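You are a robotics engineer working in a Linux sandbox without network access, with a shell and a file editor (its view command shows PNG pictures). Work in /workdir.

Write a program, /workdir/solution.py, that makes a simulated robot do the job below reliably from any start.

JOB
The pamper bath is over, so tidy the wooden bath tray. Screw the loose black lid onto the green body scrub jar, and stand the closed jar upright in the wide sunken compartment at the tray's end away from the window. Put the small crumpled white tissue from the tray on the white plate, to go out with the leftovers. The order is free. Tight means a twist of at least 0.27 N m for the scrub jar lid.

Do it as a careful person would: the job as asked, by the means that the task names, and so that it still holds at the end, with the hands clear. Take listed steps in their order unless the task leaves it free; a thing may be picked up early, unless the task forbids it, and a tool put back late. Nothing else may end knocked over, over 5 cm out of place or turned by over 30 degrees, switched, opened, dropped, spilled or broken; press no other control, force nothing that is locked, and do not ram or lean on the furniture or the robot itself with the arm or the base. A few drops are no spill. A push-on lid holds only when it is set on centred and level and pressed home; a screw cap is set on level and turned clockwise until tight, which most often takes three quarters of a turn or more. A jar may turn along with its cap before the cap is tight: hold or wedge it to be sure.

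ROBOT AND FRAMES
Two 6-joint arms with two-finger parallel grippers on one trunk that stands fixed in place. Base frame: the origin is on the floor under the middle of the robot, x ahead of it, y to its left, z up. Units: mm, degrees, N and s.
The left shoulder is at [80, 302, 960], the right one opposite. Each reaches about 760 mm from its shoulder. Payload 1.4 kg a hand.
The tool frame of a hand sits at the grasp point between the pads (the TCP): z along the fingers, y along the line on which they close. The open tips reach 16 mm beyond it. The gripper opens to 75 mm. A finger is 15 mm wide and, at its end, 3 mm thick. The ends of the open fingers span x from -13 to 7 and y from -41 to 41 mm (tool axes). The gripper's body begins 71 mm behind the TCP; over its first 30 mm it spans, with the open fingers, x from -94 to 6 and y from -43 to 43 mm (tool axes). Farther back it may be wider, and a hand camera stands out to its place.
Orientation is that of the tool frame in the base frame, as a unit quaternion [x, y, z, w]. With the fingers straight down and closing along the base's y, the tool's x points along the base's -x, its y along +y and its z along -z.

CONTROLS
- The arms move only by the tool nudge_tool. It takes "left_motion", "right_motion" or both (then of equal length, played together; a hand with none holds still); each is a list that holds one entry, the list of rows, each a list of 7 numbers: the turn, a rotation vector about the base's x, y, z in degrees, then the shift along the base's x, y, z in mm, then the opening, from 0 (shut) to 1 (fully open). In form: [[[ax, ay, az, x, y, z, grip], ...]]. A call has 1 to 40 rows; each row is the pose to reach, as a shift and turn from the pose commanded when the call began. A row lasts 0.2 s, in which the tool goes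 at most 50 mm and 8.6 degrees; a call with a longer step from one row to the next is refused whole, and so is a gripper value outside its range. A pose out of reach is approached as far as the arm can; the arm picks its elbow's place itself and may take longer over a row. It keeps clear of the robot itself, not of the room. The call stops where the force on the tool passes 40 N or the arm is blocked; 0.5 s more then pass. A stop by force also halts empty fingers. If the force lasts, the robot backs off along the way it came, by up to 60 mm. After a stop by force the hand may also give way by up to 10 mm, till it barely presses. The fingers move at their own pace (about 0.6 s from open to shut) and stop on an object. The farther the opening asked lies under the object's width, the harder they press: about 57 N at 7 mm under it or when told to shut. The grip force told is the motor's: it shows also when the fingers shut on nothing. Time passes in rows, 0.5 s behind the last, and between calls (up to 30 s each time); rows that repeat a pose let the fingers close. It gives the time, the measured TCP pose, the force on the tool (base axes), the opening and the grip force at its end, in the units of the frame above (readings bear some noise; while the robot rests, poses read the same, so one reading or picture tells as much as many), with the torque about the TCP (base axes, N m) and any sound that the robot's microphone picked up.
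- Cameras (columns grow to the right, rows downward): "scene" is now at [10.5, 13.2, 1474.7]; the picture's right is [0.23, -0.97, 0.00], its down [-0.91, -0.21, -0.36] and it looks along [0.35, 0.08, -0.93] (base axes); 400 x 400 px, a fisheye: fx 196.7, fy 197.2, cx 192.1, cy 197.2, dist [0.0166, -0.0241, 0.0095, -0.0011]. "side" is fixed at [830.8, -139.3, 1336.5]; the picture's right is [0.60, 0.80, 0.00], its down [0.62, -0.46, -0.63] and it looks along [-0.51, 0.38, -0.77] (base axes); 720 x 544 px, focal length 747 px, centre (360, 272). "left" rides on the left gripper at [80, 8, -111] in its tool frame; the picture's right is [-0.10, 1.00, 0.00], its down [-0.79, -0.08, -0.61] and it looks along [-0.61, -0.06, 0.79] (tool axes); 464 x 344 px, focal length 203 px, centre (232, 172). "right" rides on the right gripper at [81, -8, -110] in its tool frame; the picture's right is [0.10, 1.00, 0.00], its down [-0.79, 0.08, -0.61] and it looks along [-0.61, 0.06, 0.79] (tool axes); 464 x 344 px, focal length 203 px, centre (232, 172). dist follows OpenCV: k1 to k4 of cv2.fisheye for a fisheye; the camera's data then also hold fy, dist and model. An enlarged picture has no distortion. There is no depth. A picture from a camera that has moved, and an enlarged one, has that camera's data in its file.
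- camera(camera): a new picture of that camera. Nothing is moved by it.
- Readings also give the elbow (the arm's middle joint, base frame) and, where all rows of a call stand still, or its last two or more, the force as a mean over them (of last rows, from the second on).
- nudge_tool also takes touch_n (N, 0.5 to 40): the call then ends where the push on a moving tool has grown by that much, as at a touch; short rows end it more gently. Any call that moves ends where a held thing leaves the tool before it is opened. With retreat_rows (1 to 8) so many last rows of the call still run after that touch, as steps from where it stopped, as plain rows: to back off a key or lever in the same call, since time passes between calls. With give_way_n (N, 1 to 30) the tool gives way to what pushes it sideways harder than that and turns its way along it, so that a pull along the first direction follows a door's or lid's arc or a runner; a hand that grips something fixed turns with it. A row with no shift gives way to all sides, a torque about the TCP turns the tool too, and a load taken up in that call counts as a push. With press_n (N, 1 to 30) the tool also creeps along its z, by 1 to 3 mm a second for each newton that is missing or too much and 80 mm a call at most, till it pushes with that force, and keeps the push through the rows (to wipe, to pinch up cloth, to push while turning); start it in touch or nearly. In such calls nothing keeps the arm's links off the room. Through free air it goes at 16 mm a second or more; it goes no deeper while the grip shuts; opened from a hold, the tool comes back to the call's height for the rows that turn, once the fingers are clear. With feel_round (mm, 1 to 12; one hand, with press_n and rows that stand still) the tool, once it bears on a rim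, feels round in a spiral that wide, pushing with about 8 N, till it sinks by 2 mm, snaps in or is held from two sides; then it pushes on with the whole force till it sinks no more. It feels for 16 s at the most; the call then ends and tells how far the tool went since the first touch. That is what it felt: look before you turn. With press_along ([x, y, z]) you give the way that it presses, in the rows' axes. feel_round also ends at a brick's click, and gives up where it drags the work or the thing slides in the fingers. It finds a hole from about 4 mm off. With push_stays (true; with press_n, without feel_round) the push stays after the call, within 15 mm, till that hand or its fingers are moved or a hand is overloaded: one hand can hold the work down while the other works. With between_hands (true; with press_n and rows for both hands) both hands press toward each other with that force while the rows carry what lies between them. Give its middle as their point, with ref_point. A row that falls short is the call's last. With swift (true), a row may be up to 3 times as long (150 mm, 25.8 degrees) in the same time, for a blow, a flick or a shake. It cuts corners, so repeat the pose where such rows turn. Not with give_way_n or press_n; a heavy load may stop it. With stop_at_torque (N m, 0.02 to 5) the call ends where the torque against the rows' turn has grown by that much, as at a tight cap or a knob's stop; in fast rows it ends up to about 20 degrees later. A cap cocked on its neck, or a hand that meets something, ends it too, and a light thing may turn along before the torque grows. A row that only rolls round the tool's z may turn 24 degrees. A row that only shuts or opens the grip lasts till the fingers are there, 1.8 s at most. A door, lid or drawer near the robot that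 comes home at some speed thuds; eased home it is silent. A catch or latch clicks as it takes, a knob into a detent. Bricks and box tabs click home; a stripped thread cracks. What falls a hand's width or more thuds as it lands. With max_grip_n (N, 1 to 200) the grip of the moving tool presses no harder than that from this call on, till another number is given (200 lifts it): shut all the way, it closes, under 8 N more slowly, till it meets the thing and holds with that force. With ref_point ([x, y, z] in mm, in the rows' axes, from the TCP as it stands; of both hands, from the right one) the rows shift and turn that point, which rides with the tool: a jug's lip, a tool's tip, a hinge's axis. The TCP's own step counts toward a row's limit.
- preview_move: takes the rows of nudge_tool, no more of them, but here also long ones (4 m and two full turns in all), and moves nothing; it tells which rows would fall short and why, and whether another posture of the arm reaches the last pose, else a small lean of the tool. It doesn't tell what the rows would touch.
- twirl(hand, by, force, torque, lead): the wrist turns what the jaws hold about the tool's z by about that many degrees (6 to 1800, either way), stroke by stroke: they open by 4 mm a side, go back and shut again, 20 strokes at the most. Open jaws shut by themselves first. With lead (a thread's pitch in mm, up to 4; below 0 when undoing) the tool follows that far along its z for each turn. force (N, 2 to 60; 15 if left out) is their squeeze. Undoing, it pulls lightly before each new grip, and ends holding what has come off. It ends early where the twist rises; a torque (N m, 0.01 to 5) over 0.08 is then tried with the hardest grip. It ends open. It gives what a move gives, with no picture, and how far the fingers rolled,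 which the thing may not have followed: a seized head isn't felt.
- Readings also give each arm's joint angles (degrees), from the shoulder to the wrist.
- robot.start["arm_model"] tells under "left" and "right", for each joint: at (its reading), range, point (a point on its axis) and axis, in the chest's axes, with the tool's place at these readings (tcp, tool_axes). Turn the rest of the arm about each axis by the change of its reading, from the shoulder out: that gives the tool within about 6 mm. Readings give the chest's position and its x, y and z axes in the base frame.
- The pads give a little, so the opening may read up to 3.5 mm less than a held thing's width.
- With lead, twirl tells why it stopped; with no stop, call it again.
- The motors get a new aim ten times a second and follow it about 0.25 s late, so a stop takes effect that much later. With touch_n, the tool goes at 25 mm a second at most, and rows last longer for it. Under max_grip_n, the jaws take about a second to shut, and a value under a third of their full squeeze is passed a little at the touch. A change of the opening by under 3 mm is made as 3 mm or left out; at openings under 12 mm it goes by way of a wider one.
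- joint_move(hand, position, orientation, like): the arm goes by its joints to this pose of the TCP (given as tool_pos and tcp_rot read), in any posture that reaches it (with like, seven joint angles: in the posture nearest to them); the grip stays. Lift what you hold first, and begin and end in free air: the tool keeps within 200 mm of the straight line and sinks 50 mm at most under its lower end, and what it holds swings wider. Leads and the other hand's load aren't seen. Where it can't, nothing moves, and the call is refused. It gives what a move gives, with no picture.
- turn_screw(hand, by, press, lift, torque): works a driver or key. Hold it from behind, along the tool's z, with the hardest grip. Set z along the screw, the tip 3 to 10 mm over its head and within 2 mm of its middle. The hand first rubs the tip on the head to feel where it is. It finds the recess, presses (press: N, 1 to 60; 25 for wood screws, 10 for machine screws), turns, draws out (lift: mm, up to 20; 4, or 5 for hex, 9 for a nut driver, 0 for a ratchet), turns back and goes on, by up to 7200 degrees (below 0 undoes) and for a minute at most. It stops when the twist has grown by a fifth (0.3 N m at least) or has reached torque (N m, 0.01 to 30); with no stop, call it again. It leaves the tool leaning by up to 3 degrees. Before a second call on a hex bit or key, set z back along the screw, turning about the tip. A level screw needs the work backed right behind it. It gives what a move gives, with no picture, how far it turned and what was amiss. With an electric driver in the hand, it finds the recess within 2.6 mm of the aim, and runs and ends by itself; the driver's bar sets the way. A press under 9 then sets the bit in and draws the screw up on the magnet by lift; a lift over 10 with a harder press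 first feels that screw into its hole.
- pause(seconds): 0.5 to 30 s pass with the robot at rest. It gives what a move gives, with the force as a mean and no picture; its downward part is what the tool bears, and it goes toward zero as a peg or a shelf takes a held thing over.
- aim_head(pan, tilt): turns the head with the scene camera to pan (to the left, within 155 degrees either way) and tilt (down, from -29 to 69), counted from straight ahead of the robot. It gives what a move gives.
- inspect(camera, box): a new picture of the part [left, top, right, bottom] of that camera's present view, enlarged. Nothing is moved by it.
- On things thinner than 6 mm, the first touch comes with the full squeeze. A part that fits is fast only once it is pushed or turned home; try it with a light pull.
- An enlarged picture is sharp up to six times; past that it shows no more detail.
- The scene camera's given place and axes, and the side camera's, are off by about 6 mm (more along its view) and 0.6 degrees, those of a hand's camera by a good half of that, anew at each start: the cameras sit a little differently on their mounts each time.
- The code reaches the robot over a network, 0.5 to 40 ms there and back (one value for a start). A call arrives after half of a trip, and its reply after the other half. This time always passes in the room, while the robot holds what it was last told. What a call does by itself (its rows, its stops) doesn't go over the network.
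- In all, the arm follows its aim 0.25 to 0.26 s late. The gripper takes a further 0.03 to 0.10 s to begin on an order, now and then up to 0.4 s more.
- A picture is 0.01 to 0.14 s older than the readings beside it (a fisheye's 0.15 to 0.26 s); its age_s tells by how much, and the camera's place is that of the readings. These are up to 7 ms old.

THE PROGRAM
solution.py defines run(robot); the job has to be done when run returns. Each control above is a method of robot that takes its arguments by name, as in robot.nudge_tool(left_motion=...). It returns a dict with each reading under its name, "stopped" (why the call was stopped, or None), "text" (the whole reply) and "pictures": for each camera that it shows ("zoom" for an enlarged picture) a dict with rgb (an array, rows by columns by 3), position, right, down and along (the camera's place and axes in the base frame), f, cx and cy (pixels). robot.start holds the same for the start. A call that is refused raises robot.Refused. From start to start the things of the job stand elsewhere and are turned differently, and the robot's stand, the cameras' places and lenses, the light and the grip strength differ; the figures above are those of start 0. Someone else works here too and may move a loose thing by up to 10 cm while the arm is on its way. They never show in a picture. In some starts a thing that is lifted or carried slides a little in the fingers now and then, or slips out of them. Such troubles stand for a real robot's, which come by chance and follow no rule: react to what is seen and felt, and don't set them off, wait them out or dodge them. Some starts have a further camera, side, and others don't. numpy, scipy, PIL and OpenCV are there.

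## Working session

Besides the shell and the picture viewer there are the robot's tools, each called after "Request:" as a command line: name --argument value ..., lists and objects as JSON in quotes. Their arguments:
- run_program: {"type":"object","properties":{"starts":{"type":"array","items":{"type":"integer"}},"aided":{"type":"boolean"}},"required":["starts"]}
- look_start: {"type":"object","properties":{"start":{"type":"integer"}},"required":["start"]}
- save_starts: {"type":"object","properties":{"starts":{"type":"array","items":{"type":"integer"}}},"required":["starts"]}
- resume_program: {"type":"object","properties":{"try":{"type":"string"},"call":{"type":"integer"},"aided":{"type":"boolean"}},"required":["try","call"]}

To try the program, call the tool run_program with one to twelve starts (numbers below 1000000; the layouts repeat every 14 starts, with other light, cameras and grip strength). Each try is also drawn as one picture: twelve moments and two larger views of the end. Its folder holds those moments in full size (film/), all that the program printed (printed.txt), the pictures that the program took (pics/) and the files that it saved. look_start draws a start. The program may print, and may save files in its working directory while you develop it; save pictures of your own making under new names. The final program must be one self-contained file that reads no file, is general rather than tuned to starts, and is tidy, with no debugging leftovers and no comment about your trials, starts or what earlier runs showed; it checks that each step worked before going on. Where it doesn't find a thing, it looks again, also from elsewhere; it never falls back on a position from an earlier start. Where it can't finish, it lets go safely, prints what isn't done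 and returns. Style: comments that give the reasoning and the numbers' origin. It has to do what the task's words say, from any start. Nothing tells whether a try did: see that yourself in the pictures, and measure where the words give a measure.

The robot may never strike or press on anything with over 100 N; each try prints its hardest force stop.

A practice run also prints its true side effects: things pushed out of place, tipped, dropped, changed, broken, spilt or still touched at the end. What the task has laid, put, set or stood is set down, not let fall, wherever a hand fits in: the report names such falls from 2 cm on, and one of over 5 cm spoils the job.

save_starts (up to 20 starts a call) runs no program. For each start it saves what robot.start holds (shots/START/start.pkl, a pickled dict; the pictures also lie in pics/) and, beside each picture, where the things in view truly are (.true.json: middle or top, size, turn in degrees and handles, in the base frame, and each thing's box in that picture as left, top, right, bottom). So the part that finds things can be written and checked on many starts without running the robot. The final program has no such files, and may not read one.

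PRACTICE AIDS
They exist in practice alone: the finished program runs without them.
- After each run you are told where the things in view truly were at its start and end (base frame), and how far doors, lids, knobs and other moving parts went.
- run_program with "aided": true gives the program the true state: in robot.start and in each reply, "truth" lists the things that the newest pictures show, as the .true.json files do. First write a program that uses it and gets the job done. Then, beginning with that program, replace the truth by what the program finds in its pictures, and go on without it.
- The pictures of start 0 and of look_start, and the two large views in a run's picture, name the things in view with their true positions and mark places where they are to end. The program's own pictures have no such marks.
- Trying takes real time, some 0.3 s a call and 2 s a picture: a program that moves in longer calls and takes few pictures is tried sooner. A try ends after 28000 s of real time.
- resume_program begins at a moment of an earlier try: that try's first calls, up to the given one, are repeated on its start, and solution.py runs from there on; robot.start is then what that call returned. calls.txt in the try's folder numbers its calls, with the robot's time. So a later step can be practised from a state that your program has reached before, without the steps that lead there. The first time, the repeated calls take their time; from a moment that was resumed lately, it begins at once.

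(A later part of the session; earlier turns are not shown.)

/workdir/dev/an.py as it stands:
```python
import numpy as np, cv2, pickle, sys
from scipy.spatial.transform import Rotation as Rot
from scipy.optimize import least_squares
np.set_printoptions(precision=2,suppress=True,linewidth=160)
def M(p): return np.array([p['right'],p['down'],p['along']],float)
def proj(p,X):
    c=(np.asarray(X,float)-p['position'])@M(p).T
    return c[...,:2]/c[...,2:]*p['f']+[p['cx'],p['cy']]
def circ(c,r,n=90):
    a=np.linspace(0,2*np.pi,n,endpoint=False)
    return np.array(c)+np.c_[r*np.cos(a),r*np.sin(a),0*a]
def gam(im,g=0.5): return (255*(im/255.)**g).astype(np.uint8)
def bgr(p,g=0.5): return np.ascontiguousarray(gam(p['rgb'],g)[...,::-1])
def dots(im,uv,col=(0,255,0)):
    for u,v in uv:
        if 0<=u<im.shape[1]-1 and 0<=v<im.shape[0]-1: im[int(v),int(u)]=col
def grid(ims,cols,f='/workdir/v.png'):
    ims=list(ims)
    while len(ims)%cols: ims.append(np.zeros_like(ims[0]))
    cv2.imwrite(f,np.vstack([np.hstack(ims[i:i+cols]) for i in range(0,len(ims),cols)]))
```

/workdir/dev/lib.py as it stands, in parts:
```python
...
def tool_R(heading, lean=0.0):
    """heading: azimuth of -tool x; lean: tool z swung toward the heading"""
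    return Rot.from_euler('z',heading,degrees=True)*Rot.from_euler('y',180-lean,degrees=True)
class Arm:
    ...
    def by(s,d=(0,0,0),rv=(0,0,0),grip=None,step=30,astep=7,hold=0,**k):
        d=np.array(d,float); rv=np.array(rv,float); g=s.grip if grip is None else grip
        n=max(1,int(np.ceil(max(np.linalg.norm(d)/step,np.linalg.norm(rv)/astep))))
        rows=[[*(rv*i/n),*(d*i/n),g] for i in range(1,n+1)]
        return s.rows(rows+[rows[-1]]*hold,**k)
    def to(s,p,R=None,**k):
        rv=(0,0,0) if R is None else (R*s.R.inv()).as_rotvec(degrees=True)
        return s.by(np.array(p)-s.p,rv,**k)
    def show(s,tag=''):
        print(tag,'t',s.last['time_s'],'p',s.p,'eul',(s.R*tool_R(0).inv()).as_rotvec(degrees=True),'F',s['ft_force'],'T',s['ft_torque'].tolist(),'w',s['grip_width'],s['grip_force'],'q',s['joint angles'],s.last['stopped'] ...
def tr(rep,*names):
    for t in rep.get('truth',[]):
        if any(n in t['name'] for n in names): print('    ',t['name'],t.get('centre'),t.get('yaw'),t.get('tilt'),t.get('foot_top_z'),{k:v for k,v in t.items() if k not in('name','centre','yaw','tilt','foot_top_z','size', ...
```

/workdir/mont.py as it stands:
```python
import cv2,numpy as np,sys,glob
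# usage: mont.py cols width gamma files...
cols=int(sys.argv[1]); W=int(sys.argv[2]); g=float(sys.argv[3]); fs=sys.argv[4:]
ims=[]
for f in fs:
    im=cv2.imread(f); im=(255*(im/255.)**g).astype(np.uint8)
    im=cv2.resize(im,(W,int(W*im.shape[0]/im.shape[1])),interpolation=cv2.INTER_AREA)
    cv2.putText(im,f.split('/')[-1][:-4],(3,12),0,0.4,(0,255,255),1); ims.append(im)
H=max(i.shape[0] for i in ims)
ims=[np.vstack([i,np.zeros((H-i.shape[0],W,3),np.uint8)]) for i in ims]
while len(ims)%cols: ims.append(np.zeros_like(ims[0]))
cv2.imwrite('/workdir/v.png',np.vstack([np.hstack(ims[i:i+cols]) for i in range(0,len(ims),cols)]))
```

View /workdir/v.png

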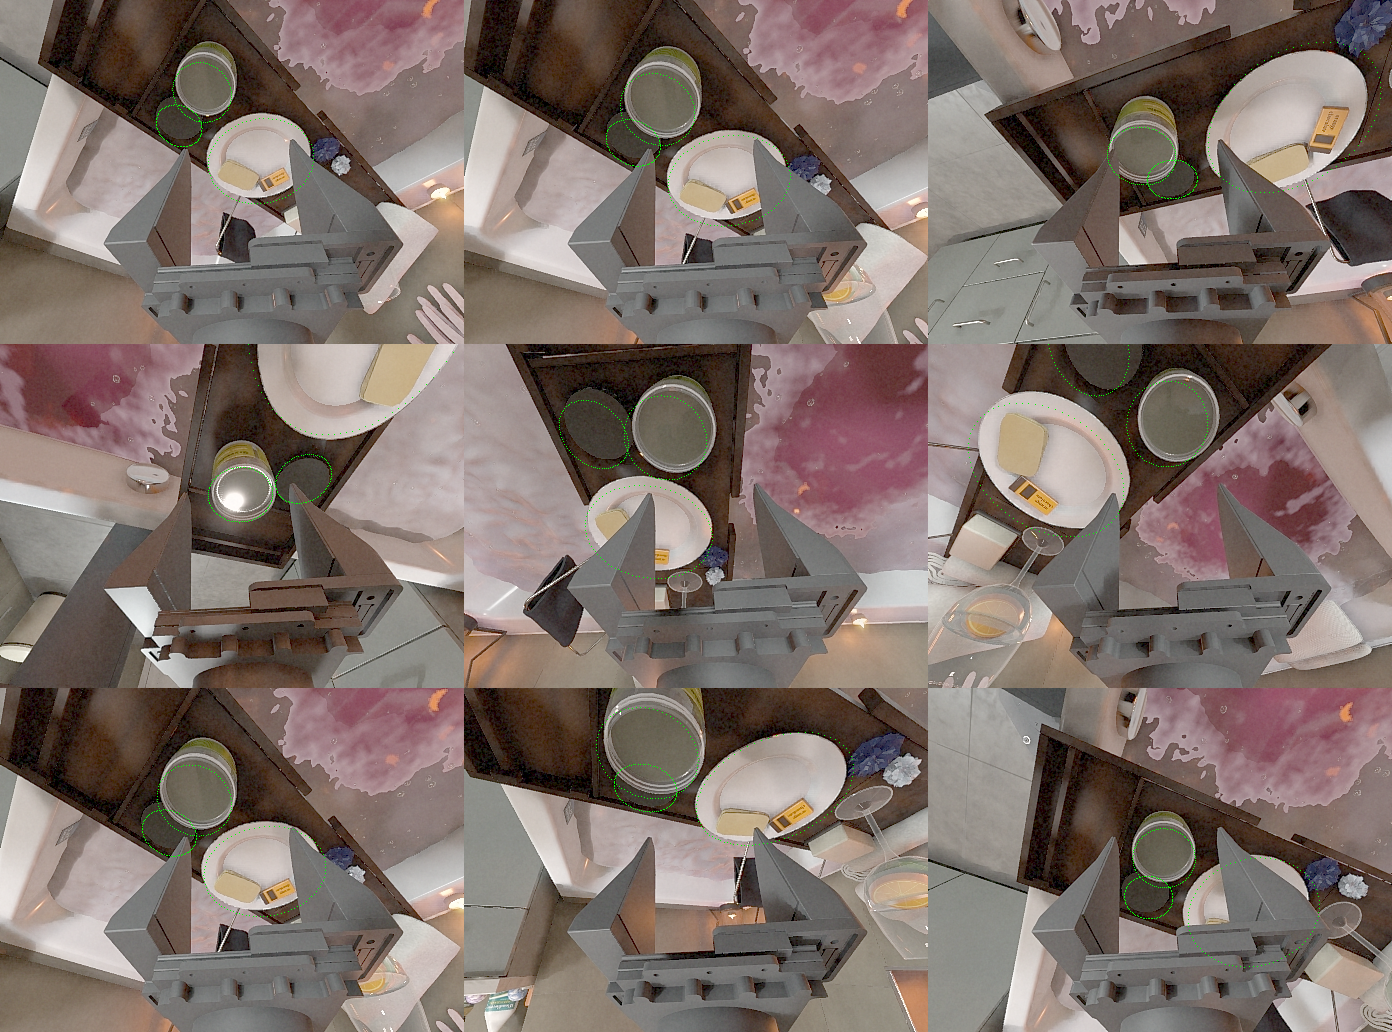

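```bash
cd /workdir; cat >> dev/an.py <<'E'
import json
def load(f):
    p=json.load(open(f+'.json')); p={k:(np.array(v) if isinstance(v,list) else v) for k,v in p.items()}
    p['rgb']=cv2.imread(f+'.png')[...,::-1].copy(); return p
def trayX(c,u,v,z):
    u,v,z=np.broadcast_arrays(u,v,z); s=np.sqrt(.5)
    return np.stack([c[0]+s*(u+v),c[1]+s*(v-u),z],-1)
def rect(p,c,z,ur,vr,sc=3,g=0.5,gridstep=20):
    V,U=np.meshgrid(np.arange(vr[0],vr[1],1/sc),np.arange(ur[0],ur[1],1/sc))
    uv=proj(p,trayX(c,U,V,z)).astype(np.float32)-0.5
    im=cv2.remap(bgr(p,g),uv[...,0],uv[...,1],cv2.INTER_LINEAR)
    if gridstep:
        for v in range(vr[0],vr[1],gridstep):
            cv2.putText(im,str(v),(int((v-vr[0])*sc),10),0,0.35,(0,255,255))
            for u in range(ur[0],ur[1],gridstep):
                cv2.circle(im,(int((v-vr[0])*sc),int((u-ur[0])*sc)),1,(0,255,255),-1)
        for u in range(ur[0],ur[1],gridstep): cv2.putText(im,str(u),(0,int((u-ur[0])*sc)),0,0.35,(0,255,255))
    return im
E
python3 - <<'E'
import sys; sys.path.insert(0,'/workdir/dev')
from an import *
c=(589.8,320.8)
a=rect(load('/workdir/runs/002_start0/pics/001_zoom'),c,600,(-140,140),(-420,-140),2.6,0.45)
b=rect(load('/workdir/runs/002_start0/pics/005_zoom'),c,600,(-140,140),(-140,180),2.6,0.45)
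cv2.imwrite('/workdir/v.png',np.hstack([a,b]))
E
```

```text
(no output)
```

View /workdir/v.png

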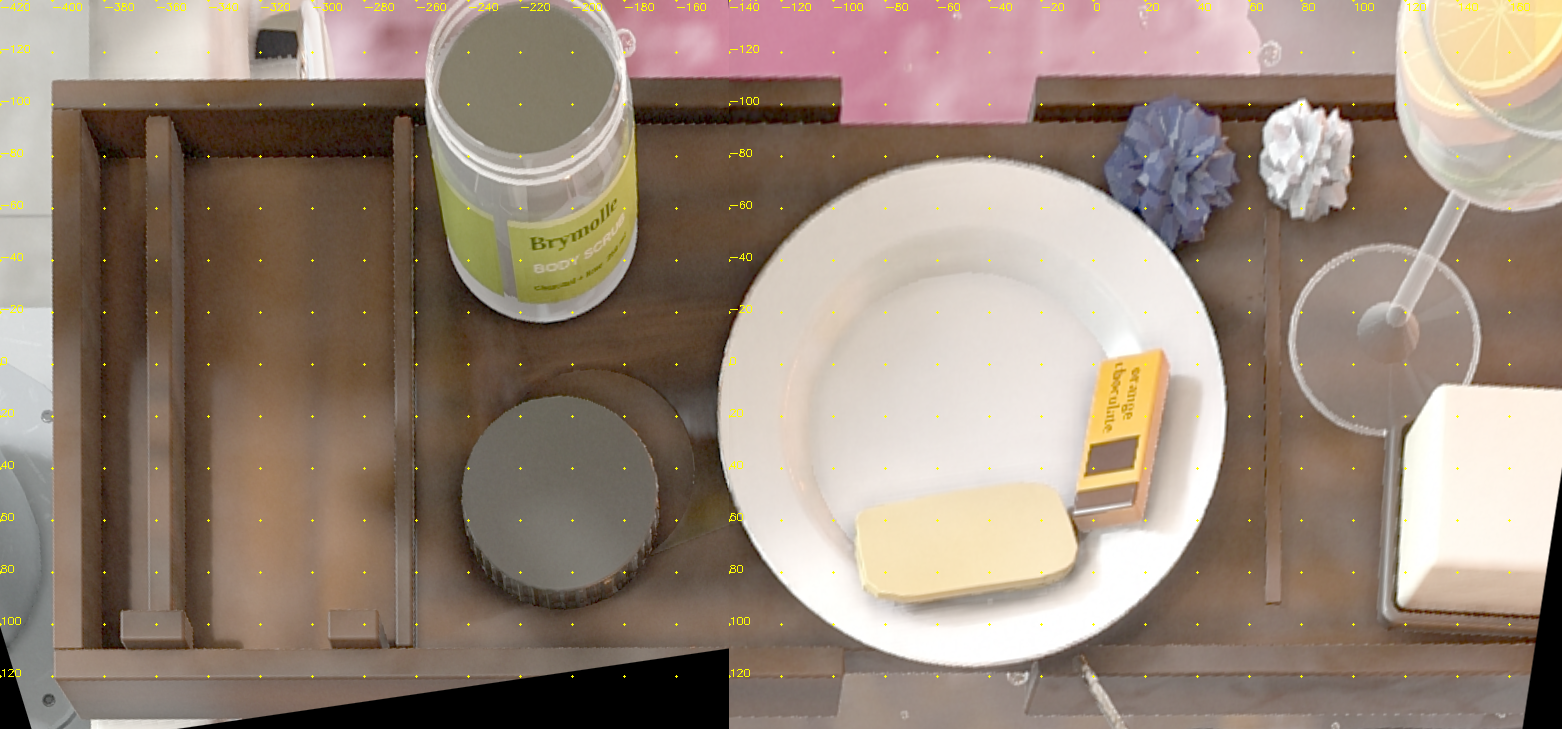

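```bash
cd /workdir; cat >> dev/an.py <<'E'
GRIP=np.array([[100,344],[98,240],[150,190],[186,141],[196,146],[196,255],[245,255],[245,232],[288,230],[286,135],[298,135],[335,175],[410,235],[400,275],[375,344]])
def moved(p,x,piv):
    R=Rot.from_rotvec(x[:3],degrees=True); q=dict(p)
    q['position']=piv+R.apply(p['position']-piv)+x[3:6]
    for k in('right','down','along'): q[k]=R.apply(p[k])
    return q
def lum(p):
    if 'lum' not in p: p['lum']=cv2.GaussianBlur(np.sqrt(p['rgb'].astype(np.float32).mean(2)+2),(0,0),0.7)
    return p['lum']
def samp(im,uv): return cv2.remap(im,(uv[...,0]-0.5).astype(np.float32),(uv[...,1]-0.5).astype(np.float32),cv2.INTER_LINEAR,borderMode=cv2.BORDER_REPLICATE)
def search(p,q,P,Tn,Out,reach,full=None):
    """edge points, brighter toward Out"""
    uv=proj(q,P); t=proj(q,P+Tn*0.5)-uv; n=np.c_[t[:,1],-t[:,0]]; n/=np.linalg.norm(n,axis=1)[:,None]
    n*=np.sign(((proj(q,P+Out*0.5)-uv)*n).sum(1))[:,None]
    ok=((P-q['position'])@q['along']>30)&(uv>3).all(1)&(uv[:,0]<461)&(uv[:,1]<341)
    if full is not None:
        fu=(uv-[p['cx'],p['cy']])/p['f']*full['f']+[full['cx'],full['cy']]
        ok&=np.array([cv2.pointPolygonTest(GRIP.astype(np.float32),(float(a),float(b)),True)<-5 for a,b in np.nan_to_num(fu)])
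    s=np.arange(-reach-1,reach+1.01,0.5); tt=np.c_[-n[:,1],n[:,0]]
    pr=sum(samp(lum(p),uv[:,None]+s[None,:,None]*n[:,None]+k*tt[:,None]) for k in(-1,0,1))/3
    g=pr[:,2:]-pr[:,:-2]; s=s[1:-1]; i=g[:,1:-1].argmax(1)+1; r=np.arange(len(P))
    a,b,c=g[r,i-1],g[r,i],g[r,i+1]; d=s[i]+0.5*np.clip(0.5*(a-c)/(a-2*b+c-1e-9),-1,1)
    ok&=b>0.5
    return uv+n*d[:,None],n,ok
E
cat > dev/a2.py <<'E'
from an import *
def model(c,pl,G,cam):
    s=np.sqrt(.5); U=np.array([s,-s,0]); V=np.array([s,s,0]); out=[]
    cu=(cam-[*c,0])@U; cvv=(cam-[*c,0])@V
    a=np.linspace(0,2*np.pi,80,endpoint=False); rad=np.c_[np.cos(a),np.sin(a),0*a]
    out.append((np.array([pl[0]+G['px'],pl[1]+G['py'],G['pz']])+G['pr']*rad,np.c_[-rad[:,1],rad[:,0],0*a],-rad))
    v=np.r_[np.arange(-395,-105,8),np.arange(-15,100,8)]
    for sg,k in((-1,'ul'),(1,'ur')):
        if sg*cu<115: out.append((trayX(c,G[k],v,600),np.tile(V,(len(v),1)),np.tile(sg*U,(len(v),1))))
    u=np.arange(-108,109,8)
    if cvv>-400: out.append((trayX(c,u,G['ve'],600),np.tile(U,(len(u),1)),np.tile(-V,(len(u),1))))
    return [np.vstack(x) for x in zip(*out)]
G0=dict(px=0,py=0,pz=608.5,pr=97,ul=-115,ur=115,ve=-402)
def fit(ps,tcp,c,pl,G):
    p=ps[0]; P,Tn,Out=model(c,pl,G,p['position']); best=None
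    rng=np.random.default_rng(0)
    for trial in range(6):
        x=np.r_[rng.normal(0,2.5,3)*(trial>0),0,0,0]
        for reach,use in((16,1),(10,1),(5,1),(3,2),(2,2)):
            E=[search(a,moved(a,x,tcp),P,Tn,Out,reach*(1+j),p) for j,a in enumerate(ps[:use])]
            def res(x): return np.concatenate([((proj(moved(a,x,tcp),P)-m)*n).sum(1)[ok] for a,(m,n,ok) in zip(ps,E)]+[x[3:]*(0.3 if reach>6 else 0.01)])
            r=least_squares(res,x,loss='cauchy',f_scale=reach/6); x=r.x
        sc=(abs(r.fun)<0.5).sum()
        if best is None or sc>best[0]: best=(sc,x,E,r.fun)
    return best
if __name__=='__main__':
  ALL=[]
  for s in (0,3,5):
    st,log=pickle.load(open(f'/workdir/runs/004_start{s}/log.pkl','rb'))
    T={t['name']:t for t in st['truth']}; k={0:0,3:1,5:2}[s]
    c=np.array([589.8,320.8])+k*np.array([35.36,-35.36]); pl=c+[-17.0,-48.0]
    for tag,rep,ps in log:
        tcp=np.array(rep['left_tool_pos'])
        sc,x,E,f=fit(ps,tcp,c,pl,G0)
        ALL.append([s,tag,rep,ps,tcp,c,pl,x,E])
  keys=['px','py','pz','pr','ul','ur']
  def res(z):
      G=dict(G0,**dict(zip(keys,z))); o=[]
      for i,(s,tag,rep,ps,tcp,c,pl,x,E) in enumerate(ALL):
          P=model(c,pl,G,ps[0]['position'])[0]; x=z[len(keys)+6*i:][:6]
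          o+=[((proj(moved(a,x,tcp),P)-m)*n).sum(1)[ok] for a,(m,n,ok) in zip(ps,E)]+[x[3:]*0.02]
      return np.concatenate(o+[(z[:2])*5,[(z[3]-97)*5]])
  r=least_squares(res,np.r_[[G0[k] for k in keys],np.concatenate([a[7] for a in ALL])],loss='cauchy',f_scale=0.4,max_nfev=15)
  print(dict(zip(keys,r.x.round(2))),np.median(abs(r.fun)))
  for i,a in enumerate(ALL):
      x=r.x[len(keys)+6*i:][:6]; Rt=Rot.from_quat(a[2]['left_tcp_rot']); a[7]=x
      print(a[0],a[1],'rot',x[:3].round(1),'shift',x[3:].round(1),' tool',Rt.inv().apply(x[:3]).round(1),Rt.inv().apply(x[3:]).round(1))
  pickle.dump([(a[0],a[1],a[2],a[7]) for a in ALL],open('/workdir/dev/err.pkl','wb'))
E
cd dev; time python3 a2.py
```

```text
{'px': np.float64(-2.39), 'py': np.float64(-0.0), 'pz': np.float64(612.56), 'pr': np.float64(96.69), 'ul': np.float64(-117.65), 'ur': np.float64(114.83)} 0.14757821546634198
0 0 rot [ 1.1 -3.9  1.5] shift [-6.2  2.8 11. ]  tool [-1.1 -3.9 -1.5] [  6.1   2.7 -11.1]
0 1 rot [ 1.3 -3.7  1.6] shift [-6.1  1.8 11.9]  tool [-1.3 -3.7 -1.5] [  6.    1.8 -11.9]
0 2 rot [ 1.  -3.6  1.6] shift [-3.3  2.7 13.6]  tool [-3.5 -1.  -1.7] [  4.3  -1.5 -13.5]
0 3 rot [ 1.3 -3.4  1.4] shift [-0.4 -0.5 16.8]  tool [-2.5  2.6 -1.4] [ -0.7  -0.2 -16.8]
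0 4 rot [ 0.8 -3.7  1.3] shift [-3.5  0.8 13.6]  tool [-3.6 -1.1 -1.3] [  2.2  -2.5 -13.7]
0 5 rot [ 1.5 -3.6  1.2] shift [-5.9  0.3 11.9]  tool [-1.5 -3.6 -1.2] [  5.8   0.2 -11.9]
0 6 rot [ 1.9 -3.6  1.2] shift [-6.3 -1.1 11. ]  tool [ 1.2 -3.8 -1.2] [  5.5   3.8 -10.9]
0 7 rot [ 1.8 -3.2  1.3] shift [-4.2 -3.1 13.5]  tool [ 3.2 -1.8 -1.3] [  3.    4.2 -13.5]
0 8 rot [ 1.7 -3.5  1.7] shift [-5.3  0.9 12.1]  tool [ 1.3 -3.6 -1.7] [  2.9   4.2 -12.2]
0 9 rot [ 1.4 -3.7  1.6] shift [-5.4  2.1 11.5]  tool [-1.4 -3.7 -1.6] [  5.4   2.1 -11.5]
0 10 rot [-0.2 -2.8  1.5] shift [-8.2  6.  16.7]  tool [-1.3 -2.7 -1.1] [  2.2   2.9 -19.2]
0 11 rot [ 1.3 -4.3  0.8] shift [-2.3  1.5  7.9]  tool [-2.4 -3.6 -1.6] [ 5.1  0.5 -6.6]
3 0 rot [-0.5 -1.6  2.3] shift [-0.2 -1.2  9.2]  tool [ 0.5 -1.7 -2.2] [ 0.2 -1.2 -9.2]
3 1 rot [-1.2 -1.6  1.9] shift [0.6 0.4 8.8]  tool [ 1.2 -1.6 -1.9] [-0.7  0.4 -8.8]
3 2 rot [-0.3 -1.5  2.6] shift [-6.4 -0.2 10.1]  tool [-1.1 -1.1 -2.7] [ 3.3 -5.7 -9.9]
3 3 rot [-0.5 -1.3  2.4] shift [-7.7  6.3 10.7]  tool [-1.4  0.1 -2.4] [  2.4  -9.6 -10.7]
3 4 rot [-0.5 -1.5  2.2] shift [-7.2 -1.8 10.3]  tool [-1.1 -1.1 -2.2] [  1.8  -7.  -10.4]
3 5 rot [-0.9 -1.5  1.5] shift [-0.3 -0.9  9.7]  tool [ 0.9 -1.5 -1.5] [ 0.4 -0.8 -9.7]
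3 6 rot [ 0.2 -1.3  2.2] shift [ 3.5 -1.4 10. ]  tool [ 0.8 -1.1 -2.2] [ -1.4  -3.3 -10.1]
3 7 rot [-0.2 -0.9  2.2] shift [ 5.6  3.3 11.6]  tool [ 0.9  0.2 -2.2] [ -3.3  -5.7 -11.6]
3 8 rot [ 0.  -1.3  2.6] shift [ 4.2  0.6 11.2]  tool [ 0.9 -1.  -2.6] [ -3.5  -2.8 -11.1]
3 9 rot [-0.8 -1.6  2.1] shift [0.5 0.5 8.5]  tool [ 0.8 -1.6 -2.1] [-0.6  0.5 -8.5]
3 10 rot [-1.3 -0.4  1.6] shift [-5.7  2.1 14.1]  tool [ 0.4 -0.8 -1.9] [ -0.1   0.1 -15.3]
3 11 rot [ 0.4 -2.1  2.4] shift [-0.3 -3.1  7.9]  tool [-0.3 -1.9 -2.6] [ 1.8 -3.1 -7.7]
5 0 rot [-1.8  0.2 -0.3] shift [2.7 0.5 2.9]  tool [1.8 0.2 0.2] [-2.7  0.5 -2.9]
5 1 rot [-1.   0.3  0.2] shift [ 0.8 -2.3  5.8]  tool [ 1.   0.3 -0.2] [-0.8 -2.3 -5.8]
5 2 rot [-0.8  0.5  0.3] shift [-3.1 -0.   4. ]  tool [ 0.8 -0.5 -0.3] [ 1.7 -2.7 -3.9]
5 3 rot [-0.7  0.1  0.2] shift [-5.3  5.   4. ]  tool [-0.2 -0.7 -0.2] [ 2.3 -7.  -4. ]
5 4 rot [-0.9  0.4 -0.2] shift [-4.2 -2.2  4.2]  tool [ 0.8 -0.6  0.2] [ 0.  -4.6 -4.3]
5 5 rot [-1.   0.2 -0.2] shift [ 1.3 -5.1  6.2]  tool [1.  0.2 0.2] [-1.3 -5.1 -6.2]
5 6 rot [-1.2  0.2 -0.1] shift [ 3.1 -3.5  6. ]  tool [0.7 1.  0.1] [ 0.3 -4.6 -6. ]
5 7 rot [-1.7  0.2  0.3] shift [5.8 1.9 6.9]  tool [-0.2  1.7 -0.3] [-1.9 -5.8 -6.9]
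5 8 rot [-1.3  0.2  0.3] shift [ 4.9 -0.7  6.6]  tool [ 0.8  1.  -0.3] [-2.9 -4.1 -6.5]
5 9 rot [-1.1  0.3  0.3] shift [ 0.8 -2.6  5.3]  tool [ 1.1  0.3 -0.3] [-0.8 -2.6 -5.3]
5 10 rot [-0.9  0.5 -0.4] shift [-0.8 -0.7  4.2]  tool [ 1.1  0.2 -0. ] [-1.2 -0.8 -4. ]
5 11 rot [-1.1 -0.1  0.7] shift [-0.9 -1.4  4.4]  tool [ 1.1 -0.5 -0.4] [ 1.7 -1.7 -4. ]
real	0m41.602s
user	0m43.898s
sys	0m0.426s
```

```bash
cd /workdir; cat > dev/e3.py <<'E'
def run(robot):
    L=Arm(robot,'left'); log=[]
    L.to([330,380,860],tool_R(70))
    for g in (1,0.5,0):
        L.by(grip=g); 
        log.append(({k:v for k,v in L.last.items() if k!='pictures'},robot.inspect(camera='left',box=[150,120,330,253])['pictures']['zoom']))
    pickle.dump(log,open('log.pkl','wb'))
E
./mk e3
```

```text
(no output)
```

Request:
run_program --starts '[0,3]'

```text
start 0: the program ran to its end; ended at 5 s after 7 calls; force stops 0; side effects: none; picture: runs/005_start0/film.png
truly, at the start (base frame, mm): body scrub jar middle [399.0, 214.0, 629.0], turned -152.0 degrees; bath tray's end compartment top [368.0, 99.0, 570.0], turned -45.0 degrees; crumpled tissue middle [594.0, 436.0, 604.0], turned -15.0 degrees; snack plate middle [573.0, 273.0, 598.0], turned -45.0 degrees; scrub jar lid middle [481.0, 141.0, 595.0], turned -45.0 degrees; crumpled wrapper middle [560.0, 399.0, 599.0], turned -35.0 degrees; orange slice middle [651.0, 404.0, 733.0], turned -52.0 degrees; wine glass middle [662.0, 416.0, 697.0], turned -45.0 degrees; lime slice middle [662.0, 416.0, 721.0], turned -50.0 degrees; cheese slice middle [606.0, 235.0, 606.0], turned -33.0 degrees; chocolate bar middle [621.0, 306.0, 604.0], turned -56.0 degrees; cheese slice middle [605.0, 236.0, 602.0], turned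 -38.0 degrees; bath tray middle [590.0, 321.0, 580.0], turned -45.0 degrees
truly, at the end (base frame, mm): body scrub jar middle [399.0, 214.0, 629.0], turned -152.0 degrees; bath tray's end compartment top [368.0, 99.0, 570.0], turned -45.0 degrees; crumpled tissue middle [594.0, 436.0, 604.0], turned -15.0 degrees; snack plate middle [573.0, 273.0, 598.0], turned -45.0 degrees; scrub jar lid middle [481.0, 141.0, 595.0], turned -45.0 degrees; orange slice middle [651.0, 404.0, 733.0], turned -52.0 degrees; crumpled wrapper middle [560.0, 399.0, 599.0], turned -35.0 degrees; wine glass middle [662.0, 416.0, 697.0], turned -45.0 degrees; lime slice middle [662.0, 416.0, 721.0], turned -50.0 degrees; chocolate bar middle [621.0, 306.0, 604.0], turned -56.0 degrees; bath tray middle [590.0, 321.0, 580.0], turned -45.0 degrees; cheese slice middle [606.0, 235.0, 606.0], turned -33.0 degrees; cheese slice middle [605.0, 236.0, 602.0], turned -38.0 degrees

start 3: the program ran to its end; ended at 6 s after 7 calls; force stops 0; side effects: none; picture: runs/005_start3/film.png
truly, at the start (base frame, mm): body scrub jar middle [448.0, 166.0, 629.0], turned -51.0 degrees; bath tray's end compartment top [403.0, 64.0, 570.0], turned -45.0 degrees; crumpled tissue middle [629.0, 400.0, 604.0], turned -15.0 degrees; snack plate middle [608.0, 238.0, 598.0], turned -45.0 degrees; scrub jar lid middle [516.0, 106.0, 595.0], turned -45.0 degrees; orange slice middle [687.0, 369.0, 733.0], turned -52.0 degrees; wine glass middle [697.0, 380.0, 697.0], turned -45.0 degrees; lime slice middle [698.0, 381.0, 721.0], turned -50.0 degrees; crumpled wrapper middle [595.0, 363.0, 599.0], turned -35.0 degrees; orange slice middle [708.0, 390.0, 722.0], turned -44.0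 degrees; chocolate bar middle [656.0, 270.0, 604.0], turned -56.0 degrees; bath tray middle [625.0, 286.0, 580.0], turned -45.0 degrees
truly, at the end (base frame, mm): body scrub jar middle [448.0, 166.0, 629.0], turned -51.0 degrees; bath tray's end compartment top [403.0, 64.0, 570.0], turned -45.0 degrees; crumpled tissue middle [629.0, 400.0, 604.0], turned -15.0 degrees; snack plate middle [608.0, 238.0, 598.0], turned -45.0 degrees; scrub jar lid middle [516.0, 106.0, 595.0], turned -45.0 degrees; crumpled wrapper middle [595.0, 363.0, 599.0], turned -35.0 degrees; orange slice middle [687.0, 369.0, 733.0], turned -52.0 degrees; wine glass middle [697.0, 380.0, 697.0], turned -45.0 degrees; lime slice middle [698.0, 381.0, 721.0], turned -50.0 degrees; orange slice middle [708.0, 390.0, 722.0], turned -44.0 degrees; bath tray middle [625.0, 286.0, 580.0], turned -45.0 degrees; chocolate bar middle [656.0, 270.0, 604.0], turned -56.0 degrees; cheese slice middle [642.0, 200.0, 606.0], turned -33.0 degrees; cheese slice middle [640.0, 201.0, 602.0], turned -38.0 degrees
```

```bash
cd /workdir; python3 mont.py 3 464 0.6 runs/005_start*/pics/*zoom.png
```

```text
(no output)
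```

View /workdir/v.png

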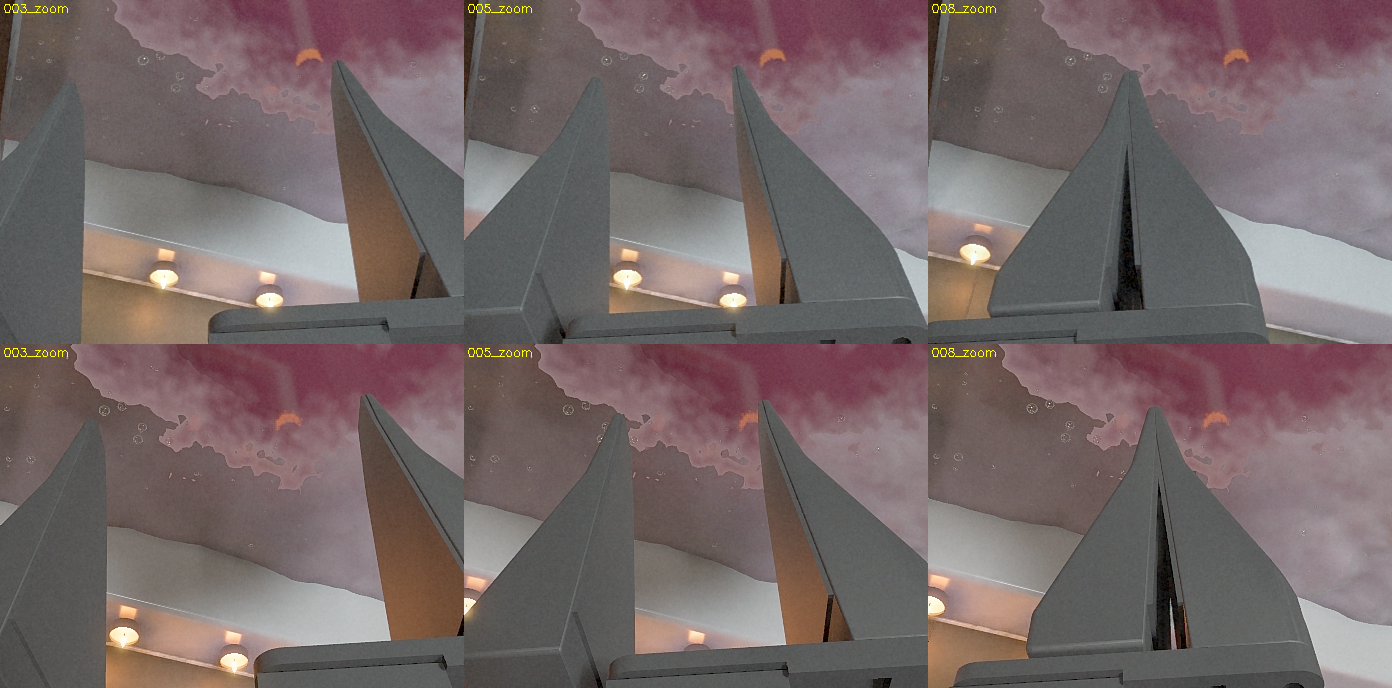

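```bash
cd /workdir; cat >> dev/lib.py <<'E'
S2=np.sqrt(.5)
def T0(u,v,z): return np.array([589.8+S2*(u+v),320.8+S2*(v-u),z])
COR=Rot.from_rotvec([1.3,-3.6,1.5],degrees=True).inv()
def settle(A,p,R,tol=0.8,n=4,**k):
    for i in range(n):
        A.to(p,R,**k)
        if np.linalg.norm(A.p-p)<tol: break
def zoom_at(robot,P,half=45,cam='side'):
    p=robot.start['pictures'][cam] if 'pictures' in robot.start and cam in robot.start['pictures'] else robot.camera(camera=cam)['pictures'][cam]
    c=np.array([p['right'],p['down'],p['along']])@(np.array(P)-p['position']); u,v=c[:2]/c[2]*p['f']+[p['cx'],p['cy']]
    return robot.inspect(camera=cam,box=[int(u-half*1.32),int(v-half),int(u+half*1.32),int(v+half)])
E
cat > dev/e4.py <<'E'
def run(robot):
    L=Arm(robot,'left'); Rr=Arm(robot,'right')
    Rr.to([300,-200,880])
    sh=np.array([-3,1,7]); R=COR*tool_R(-45)
    L.to(T0(15,-204,760)-sh,R); settle(L,T0(15,-204,640)-sh,R); L.show()
    robot.inspect(camera='left',box=[130,40,334,192])
    L.by([0,0,-50],touch_n=5,step=5); L.show('touch')
    tr(robot.inspect(camera='left',box=[130,60,334,212]),'lid'); zoom_at(robot,T0(40,-204,610),60)
E
./mk e4
```

```text
(no output)
```

Request:
run_program --starts '[0]' --aided true

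```text
start 0: the program ran to its end; ended at 9 s after 10 calls; force stops 0; side effects: none; picture: runs/006_start0/film.png
truly, at the start (base frame, mm): body scrub jar middle [399.0, 214.0, 629.0], turned -152.0 degrees; bath tray's end compartment top [368.0, 99.0, 570.0], turned -45.0 degrees; crumpled tissue middle [594.0, 436.0, 604.0], turned -15.0 degrees; snack plate middle [573.0, 273.0, 598.0], turned -45.0 degrees; scrub jar lid middle [481.0, 141.0, 595.0], turned -45.0 degrees; crumpled wrapper middle [560.0, 399.0, 599.0], turned -35.0 degrees; orange slice middle [651.0, 404.0, 733.0], turned -52.0 degrees; wine glass middle [662.0, 416.0, 697.0], turned -45.0 degrees; lime slice middle [662.0, 416.0, 721.0], turned -50.0 degrees; cheese slice middle [606.0, 235.0, 606.0], turned -33.0 degrees; chocolate bar middle [621.0, 306.0, 604.0], turned -56.0 degrees; cheese slice middle [605.0, 236.0, 602.0], turned -38.0 degrees; bath tray middle [590.0, 321.0, 580.0], turned -45.0 degrees
truly, at the end (base frame, mm): body scrub jar middle [399.0, 214.0, 629.0], turned -152.0 degrees; bath tray's end compartment top [368.0, 99.0, 570.0], turned -45.0 degrees; crumpled tissue middle [594.0, 436.0, 604.0], turned -15.0 degrees; snack plate middle [573.0, 273.0, 598.0], turned -45.0 degrees; scrub jar lid middle [481.0, 141.0, 595.0], turned -45.0 degrees; cheese slice middle [605.0, 236.0, 602.0], turned -38.0 degrees; cheese slice middle [606.0, 235.0, 606.0], turned -33.0 degrees; chocolate bar middle [621.0, 306.0, 604.0], turned -56.0 degrees; bath tray middle [590.0, 321.0, 580.0], turned -45.0 degrees; crumpled wrapper middle [560.0, 399.0, 599.0], turned -35.0 degrees; orange slice middle [651.0, 404.0, 733.0], turned -52.0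 degrees; make-up cloth middle [779.0, 233.0, 647.0], its own corners [[742.0, 191.0, 594.0], [825.0, 272.0, 603.0], [813.0, 270.0, 591.0], [727.0, 193.0, 597.0]], 12% lying open; wine glass middle [662.0, 416.0, 697.0], turned -45.0 degrees; lime slice middle [662.0, 416.0, 721.0], turned -50.0 degrees; wire book rest middle [781.0, 269.0, 667.0], turned to -0.0 degrees (shut 0.0, open 35.0); soap bar middle [752.0, 397.0, 610.0], turned -48.0 degrees
truly, parts that move: wire book rest turns from 0 (shut) to 35 (open) degrees: -0 at the start, -0 to -0 on the way, -0 at the end
 t 8.2 p [457.9 164.5 630.8] eul [ -2.7   3.2 -46.8] F [ 8.4 -3.1 -4.9] T [-0.03, 0.07, 0.03] w 75.0 0.1 q [ 20.5  75.5   0.   66.8  41.   87.5 -26.4] 
touch t 9.2 p [458.9 164.9 630.7] eul [ -2.8   3.1 -46.8] F [ 0.8  0.2 -0.3] T [0.01, 0.02, -0.01] w 75.0 0.1 q [ 20.4  75.6   0.   66.6  41.   87.5 -26.4] stopped in row 2 (left hand): the force on the tool changed by as much as was asked; the commanded pose now lies on the row's line, as far along as the tool got
     scrub jar lid [481.0, 141.0, 595.0] -45.0 0 [588.0, 602.0]
```

```bash
cd /workdir; python3 mont.py 3 464 0.5 runs/006_start*/pics/*zoom.png; cat runs/006_start0/calls.txt
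```

```text
1 2.0 s nudge_tool
2 4.1 s nudge_tool
3 5.7 s nudge_tool
4 6.4 s nudge_tool
5 7.3 s nudge_tool
6 8.2 s nudge_tool
7 8.2 s inspect
8 9.2 s nudge_tool
9 9.2 s inspect
10 9.2 s inspect
```

View /workdir/v.png

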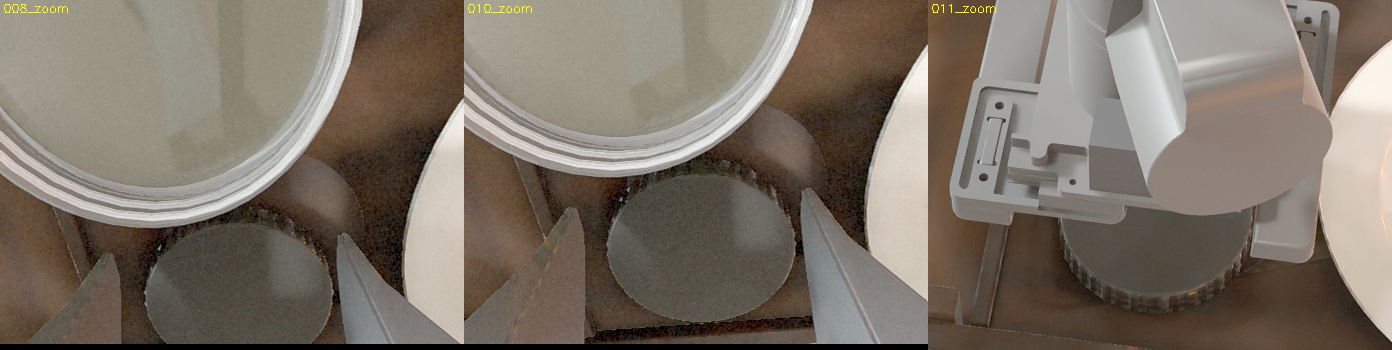

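```bash
cd /workdir; cat > dev/e4.py <<'E'
def run(robot):
    s=robot.pause(seconds=0.5); 
    L=Arm(robot,'left') if 'left_grip_width' in robot.start else None
    class X: start=s; nudge_tool=robot.nudge_tool
    L=Arm(X,'left')
    L.by([0,0,-22],step=8); L.show('down')
    for i in range(5):
        L.by([0,0,-4],hold=2); L.show('d')
    L.by([0,0,4],hold=2); L.show('up')
    robot.inspect(camera='left',box=[130,60,334,212])
    for i in range(4):
        L.by(np.array([S2,-S2,0])*12,step=4,hold=2); L.show('fw')
        tr(robot.inspect(camera='left',box=[130,60,334,212]),'lid')
    L.by(grip=0); L.show('shut')
    tr(robot.inspect(camera='left',box=[130,60,334,212]),'lid')
    L.by([0,0,30],step=10); L.show('lift')
    tr(robot.inspect(camera='left',box=[130,60,334,212]),'lid')
E
./mk e4
```

```text
(no output)
```

Request:
resume_program --try "006_start0" --call 10 --aided true

```text
start 0: the program ran to its end; ended at 28 s after 21 calls; force stops 0; side effects: scrub jar/cap is still touched; picture: runs/007_start0/film.png
truly, at the start (base frame, mm): body scrub jar middle [399.0, 214.0, 629.0], turned -152.0 degrees; bath tray's end compartment top [368.0, 99.0, 570.0], turned -45.0 degrees; crumpled tissue middle [594.0, 436.0, 604.0], turned -15.0 degrees; snack plate middle [573.0, 273.0, 598.0], turned -45.0 degrees; scrub jar lid middle [481.0, 141.0, 595.0], turned -45.0 degrees; crumpled wrapper middle [560.0, 399.0, 599.0], turned -35.0 degrees; orange slice middle [651.0, 404.0, 733.0], turned -52.0 degrees; wine glass middle [662.0, 416.0, 697.0], turned -45.0 degrees; lime slice middle [662.0, 416.0, 721.0], turned -50.0 degrees; cheese slice middle [606.0, 235.0, 606.0], turned -33.0 degrees; chocolate bar middle [621.0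, 306.0, 604.0], turned -56.0 degrees; cheese slice middle [605.0, 236.0, 602.0], turned -38.0 degrees; bath tray middle [590.0, 321.0, 580.0], turned -45.0 degrees
truly, at the end (base frame, mm): body scrub jar middle [399.0, 213.0, 629.0], turned -152.0 degrees; bath tray's end compartment top [368.0, 99.0, 570.0], turned -45.0 degrees; crumpled tissue middle [594.0, 436.0, 604.0], turned -15.0 degrees; snack plate middle [573.0, 273.0, 598.0], turned -45.0 degrees; scrub jar lid middle [468.0, 146.0, 600.0], turned -42.0 degrees; cheese slice middle [605.0, 236.0, 602.0], turned -38.0 degrees; cheese slice middle [606.0, 235.0, 606.0], turned -34.0 degrees; chocolate bar middle [621.0, 306.0, 604.0], turned -56.0 degrees; bath tray middle [590.0, 321.0, 580.0], turned -45.0 degrees; crumpled wrapper middle [560.0, 399.0, 599.0], turned -35.0 degrees; make-up cloth middle [779.0, 233.0, 647.0], its own corners [[742.0, 191.0, 594.0], [825.0, 272.0, 603.0], [813.0, 270.0, 591.0], [727.0, 193.0, 597.0]], 12% lying open; wire book rest middle [781.0, 269.0, 667.0], turned to -0.0 degrees (shut 0.0, open 35.0); orange slice middle [651.0, 404.0, 735.0], turned -52.0 degrees; lime slice middle [662.0, 416.0, 721.0], turned -50.0 degrees; wine glass middle [662.0, 416.0, 697.0], turned -45.0 degrees; soap bar middle [752.0, 397.0, 610.0], turned -48.0 degrees
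truly, parts that move: wire book rest turns from 0 (shut) to 35 (open) degrees: -0 at the start, -0 to -0 on the way, -0 at the end
down t 11.3 p [456.6 165.5 612.3] eul [ -2.7   3.4 -46.7] F [-3.9  1.8  1.7] T [0.07, 0.04, -0.03] w 75.0 0.1 q [ 20.4  78.6   0.   65.   39.8  87.5 -26.4] 
d t 12.4 p [457.9 164.8 608.5] eul [ -2.7   3.2 -46.8] F [-4.8  2.1  3.7] T [0.04, 0.01, -0.03] w 75.0 0.0 q [ 20.5  79.3   0.   64.3  39.6  87.5 -26.4] 
d t 13.6 p [458.2 164.9 604.3] eul [ -2.8   3.1 -46.7] F [ 0.4 -0.6  0.4] T [0.01, 0.04, 0.01] w 75.0 0.1 q [ 20.4  80.1   0.   63.7  39.3  87.5 -26.4] 
d t 14.7 p [458.3 164.9 603.3] eul [ -2.7   3.2 -46.7] F [-4.9  1.3  5.4] T [-0.01, -0.12, 0.01] w 75.0 0.1 q [ 20.4  80.5   0.   63.3  39.5  87.5 -26.4] 
d t 15.8 p [458.5 164.8 603.4] eul [ -2.7   3.5 -46.7] F [-5.5  1.   5.7] T [-0.01, -0.18, -0.02] w 74.8 0.0 q [ 20.4  80.8   0.   62.5  40.2  87.5 -26.4] 
d t 16.9 p [458.4 164.7 603.2] eul [ -2.6   3.7 -46.5] F [-6.1  1.6  7.4] T [0.03, -0.22, -0.06] w 74.8 0.0 q [ 20.5  81.    0.   62.2  40.5  87.6 -26.3] 
up t 18.0 p [458.4 164.6 603.3] eul [ -2.6   3.7 -46.7] F [-3.6  1.8  6.3] T [0.02, -0.16, -0.02] w 74.8 0.0 q [ 20.5  81.    0.   62.2  40.5  87.6 -26.3] 
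fw t 19.8 p [460.4 162.7 604. ] eul [ -2.2   5.4 -46.2] F [-6.2  3.3  6.6] T [0.03, 0.0, 0.05] w 75.0 0.1 q [ 20.7  83.4   0.   56.9  45.   88.1 -25.5] 
     scrub jar lid [481.0, 141.0, 595.0] -45.0 0 [588.0, 602.0] 
fw t 21.5 p [467.8 157.7 604. ] eul [ -1.6   6.  -45.9] F [-6.3  2.8  6.9] T [0.0, 0.03, 0.03] w 75.0 0.0 q [ 21.1  86.8   0.   49.5  49.6  88.5 -24.9] 
     scrub jar lid [481.0, 142.0, 595.0] -45.0 0 [588.0, 602.0] 
fw t 23.2 p [477.  150.  603.7] eul [ -1.6   6.1 -46.1] F [-6.1  4.4  6. ] T [0.01, 0.02, 0.01] w 75.0 0.0 q [ 21.6  90.8   0.   40.7  54.5  88.5 -24.7] 
     scrub jar lid [484.0, 141.0, 595.0] -44.0 0 [588.0, 602.0] 
fw t 25.0 p [498.  132.7 600.4] eul [ -2.1   2.6 -46.8] F [ 7.5 -3.2  0.3] T [-0.05, 0.16, -0.02] w 74.8 0.0 q [ 22.4  98.4   0.   24.3  59.9  88.  -24.4] 
     scrub jar lid [494.0, 136.0, 595.0] -42.0 0 [588.0, 602.0] 
shut t 26.4 p [501.3 131.1 603.3] eul [ -2.1   1.8 -46.8] F [ 1.9 -0.2  2.8] T [-0.08, -0.1, -0.01] w 72.8 56.6 q [ 22.4  97.3   0.   25.9  58.6  87.9 -24.5] 
     scrub jar lid [491.0, 137.0, 595.0] -42.0 0 [588.0, 602.0] 
lift t 27.5 p [485.3 136.8 613.3] eul [ -2.4   4.6 -46.8] F [-7.6  3.5  1.2] T [0.02, -0.1, -0.02] w 72.8 56.9 q [ 22.5  91.6   0.   36.2  56.8  87.8 -24.5] 
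     scrub jar lid [468.0, 146.0, 600.0] -42.0 4 [590.0, 611.0]
```

```bash
cd /workdir; ls runs/007_start0/pics runs/007_start0/film; python3 mont.py 4 348 0.5 $(ls runs/007_start*/pics/*zoom.png | tail -7)
```

```text
runs/007_start0/film:
00_0s.png
01_0s.png
02_6s.png
03_6s.png
04_11s.png
05_11s.png
06_17s.png
07_17s.png
08_23s.png
09_23s.png
10_28s.png
11_28s.png

runs/007_start0/pics:
012_zoom.json
012_zoom.png
023_zoom.json
023_zoom.png
025_zoom.json
025_zoom.png
027_zoom.json
027_zoom.png
030_zoom.json
030_zoom.png
032_zoom.json
032_zoom.png
034_zoom.json
034_zoom.png
036_zoom.json
036_zoom.png
```

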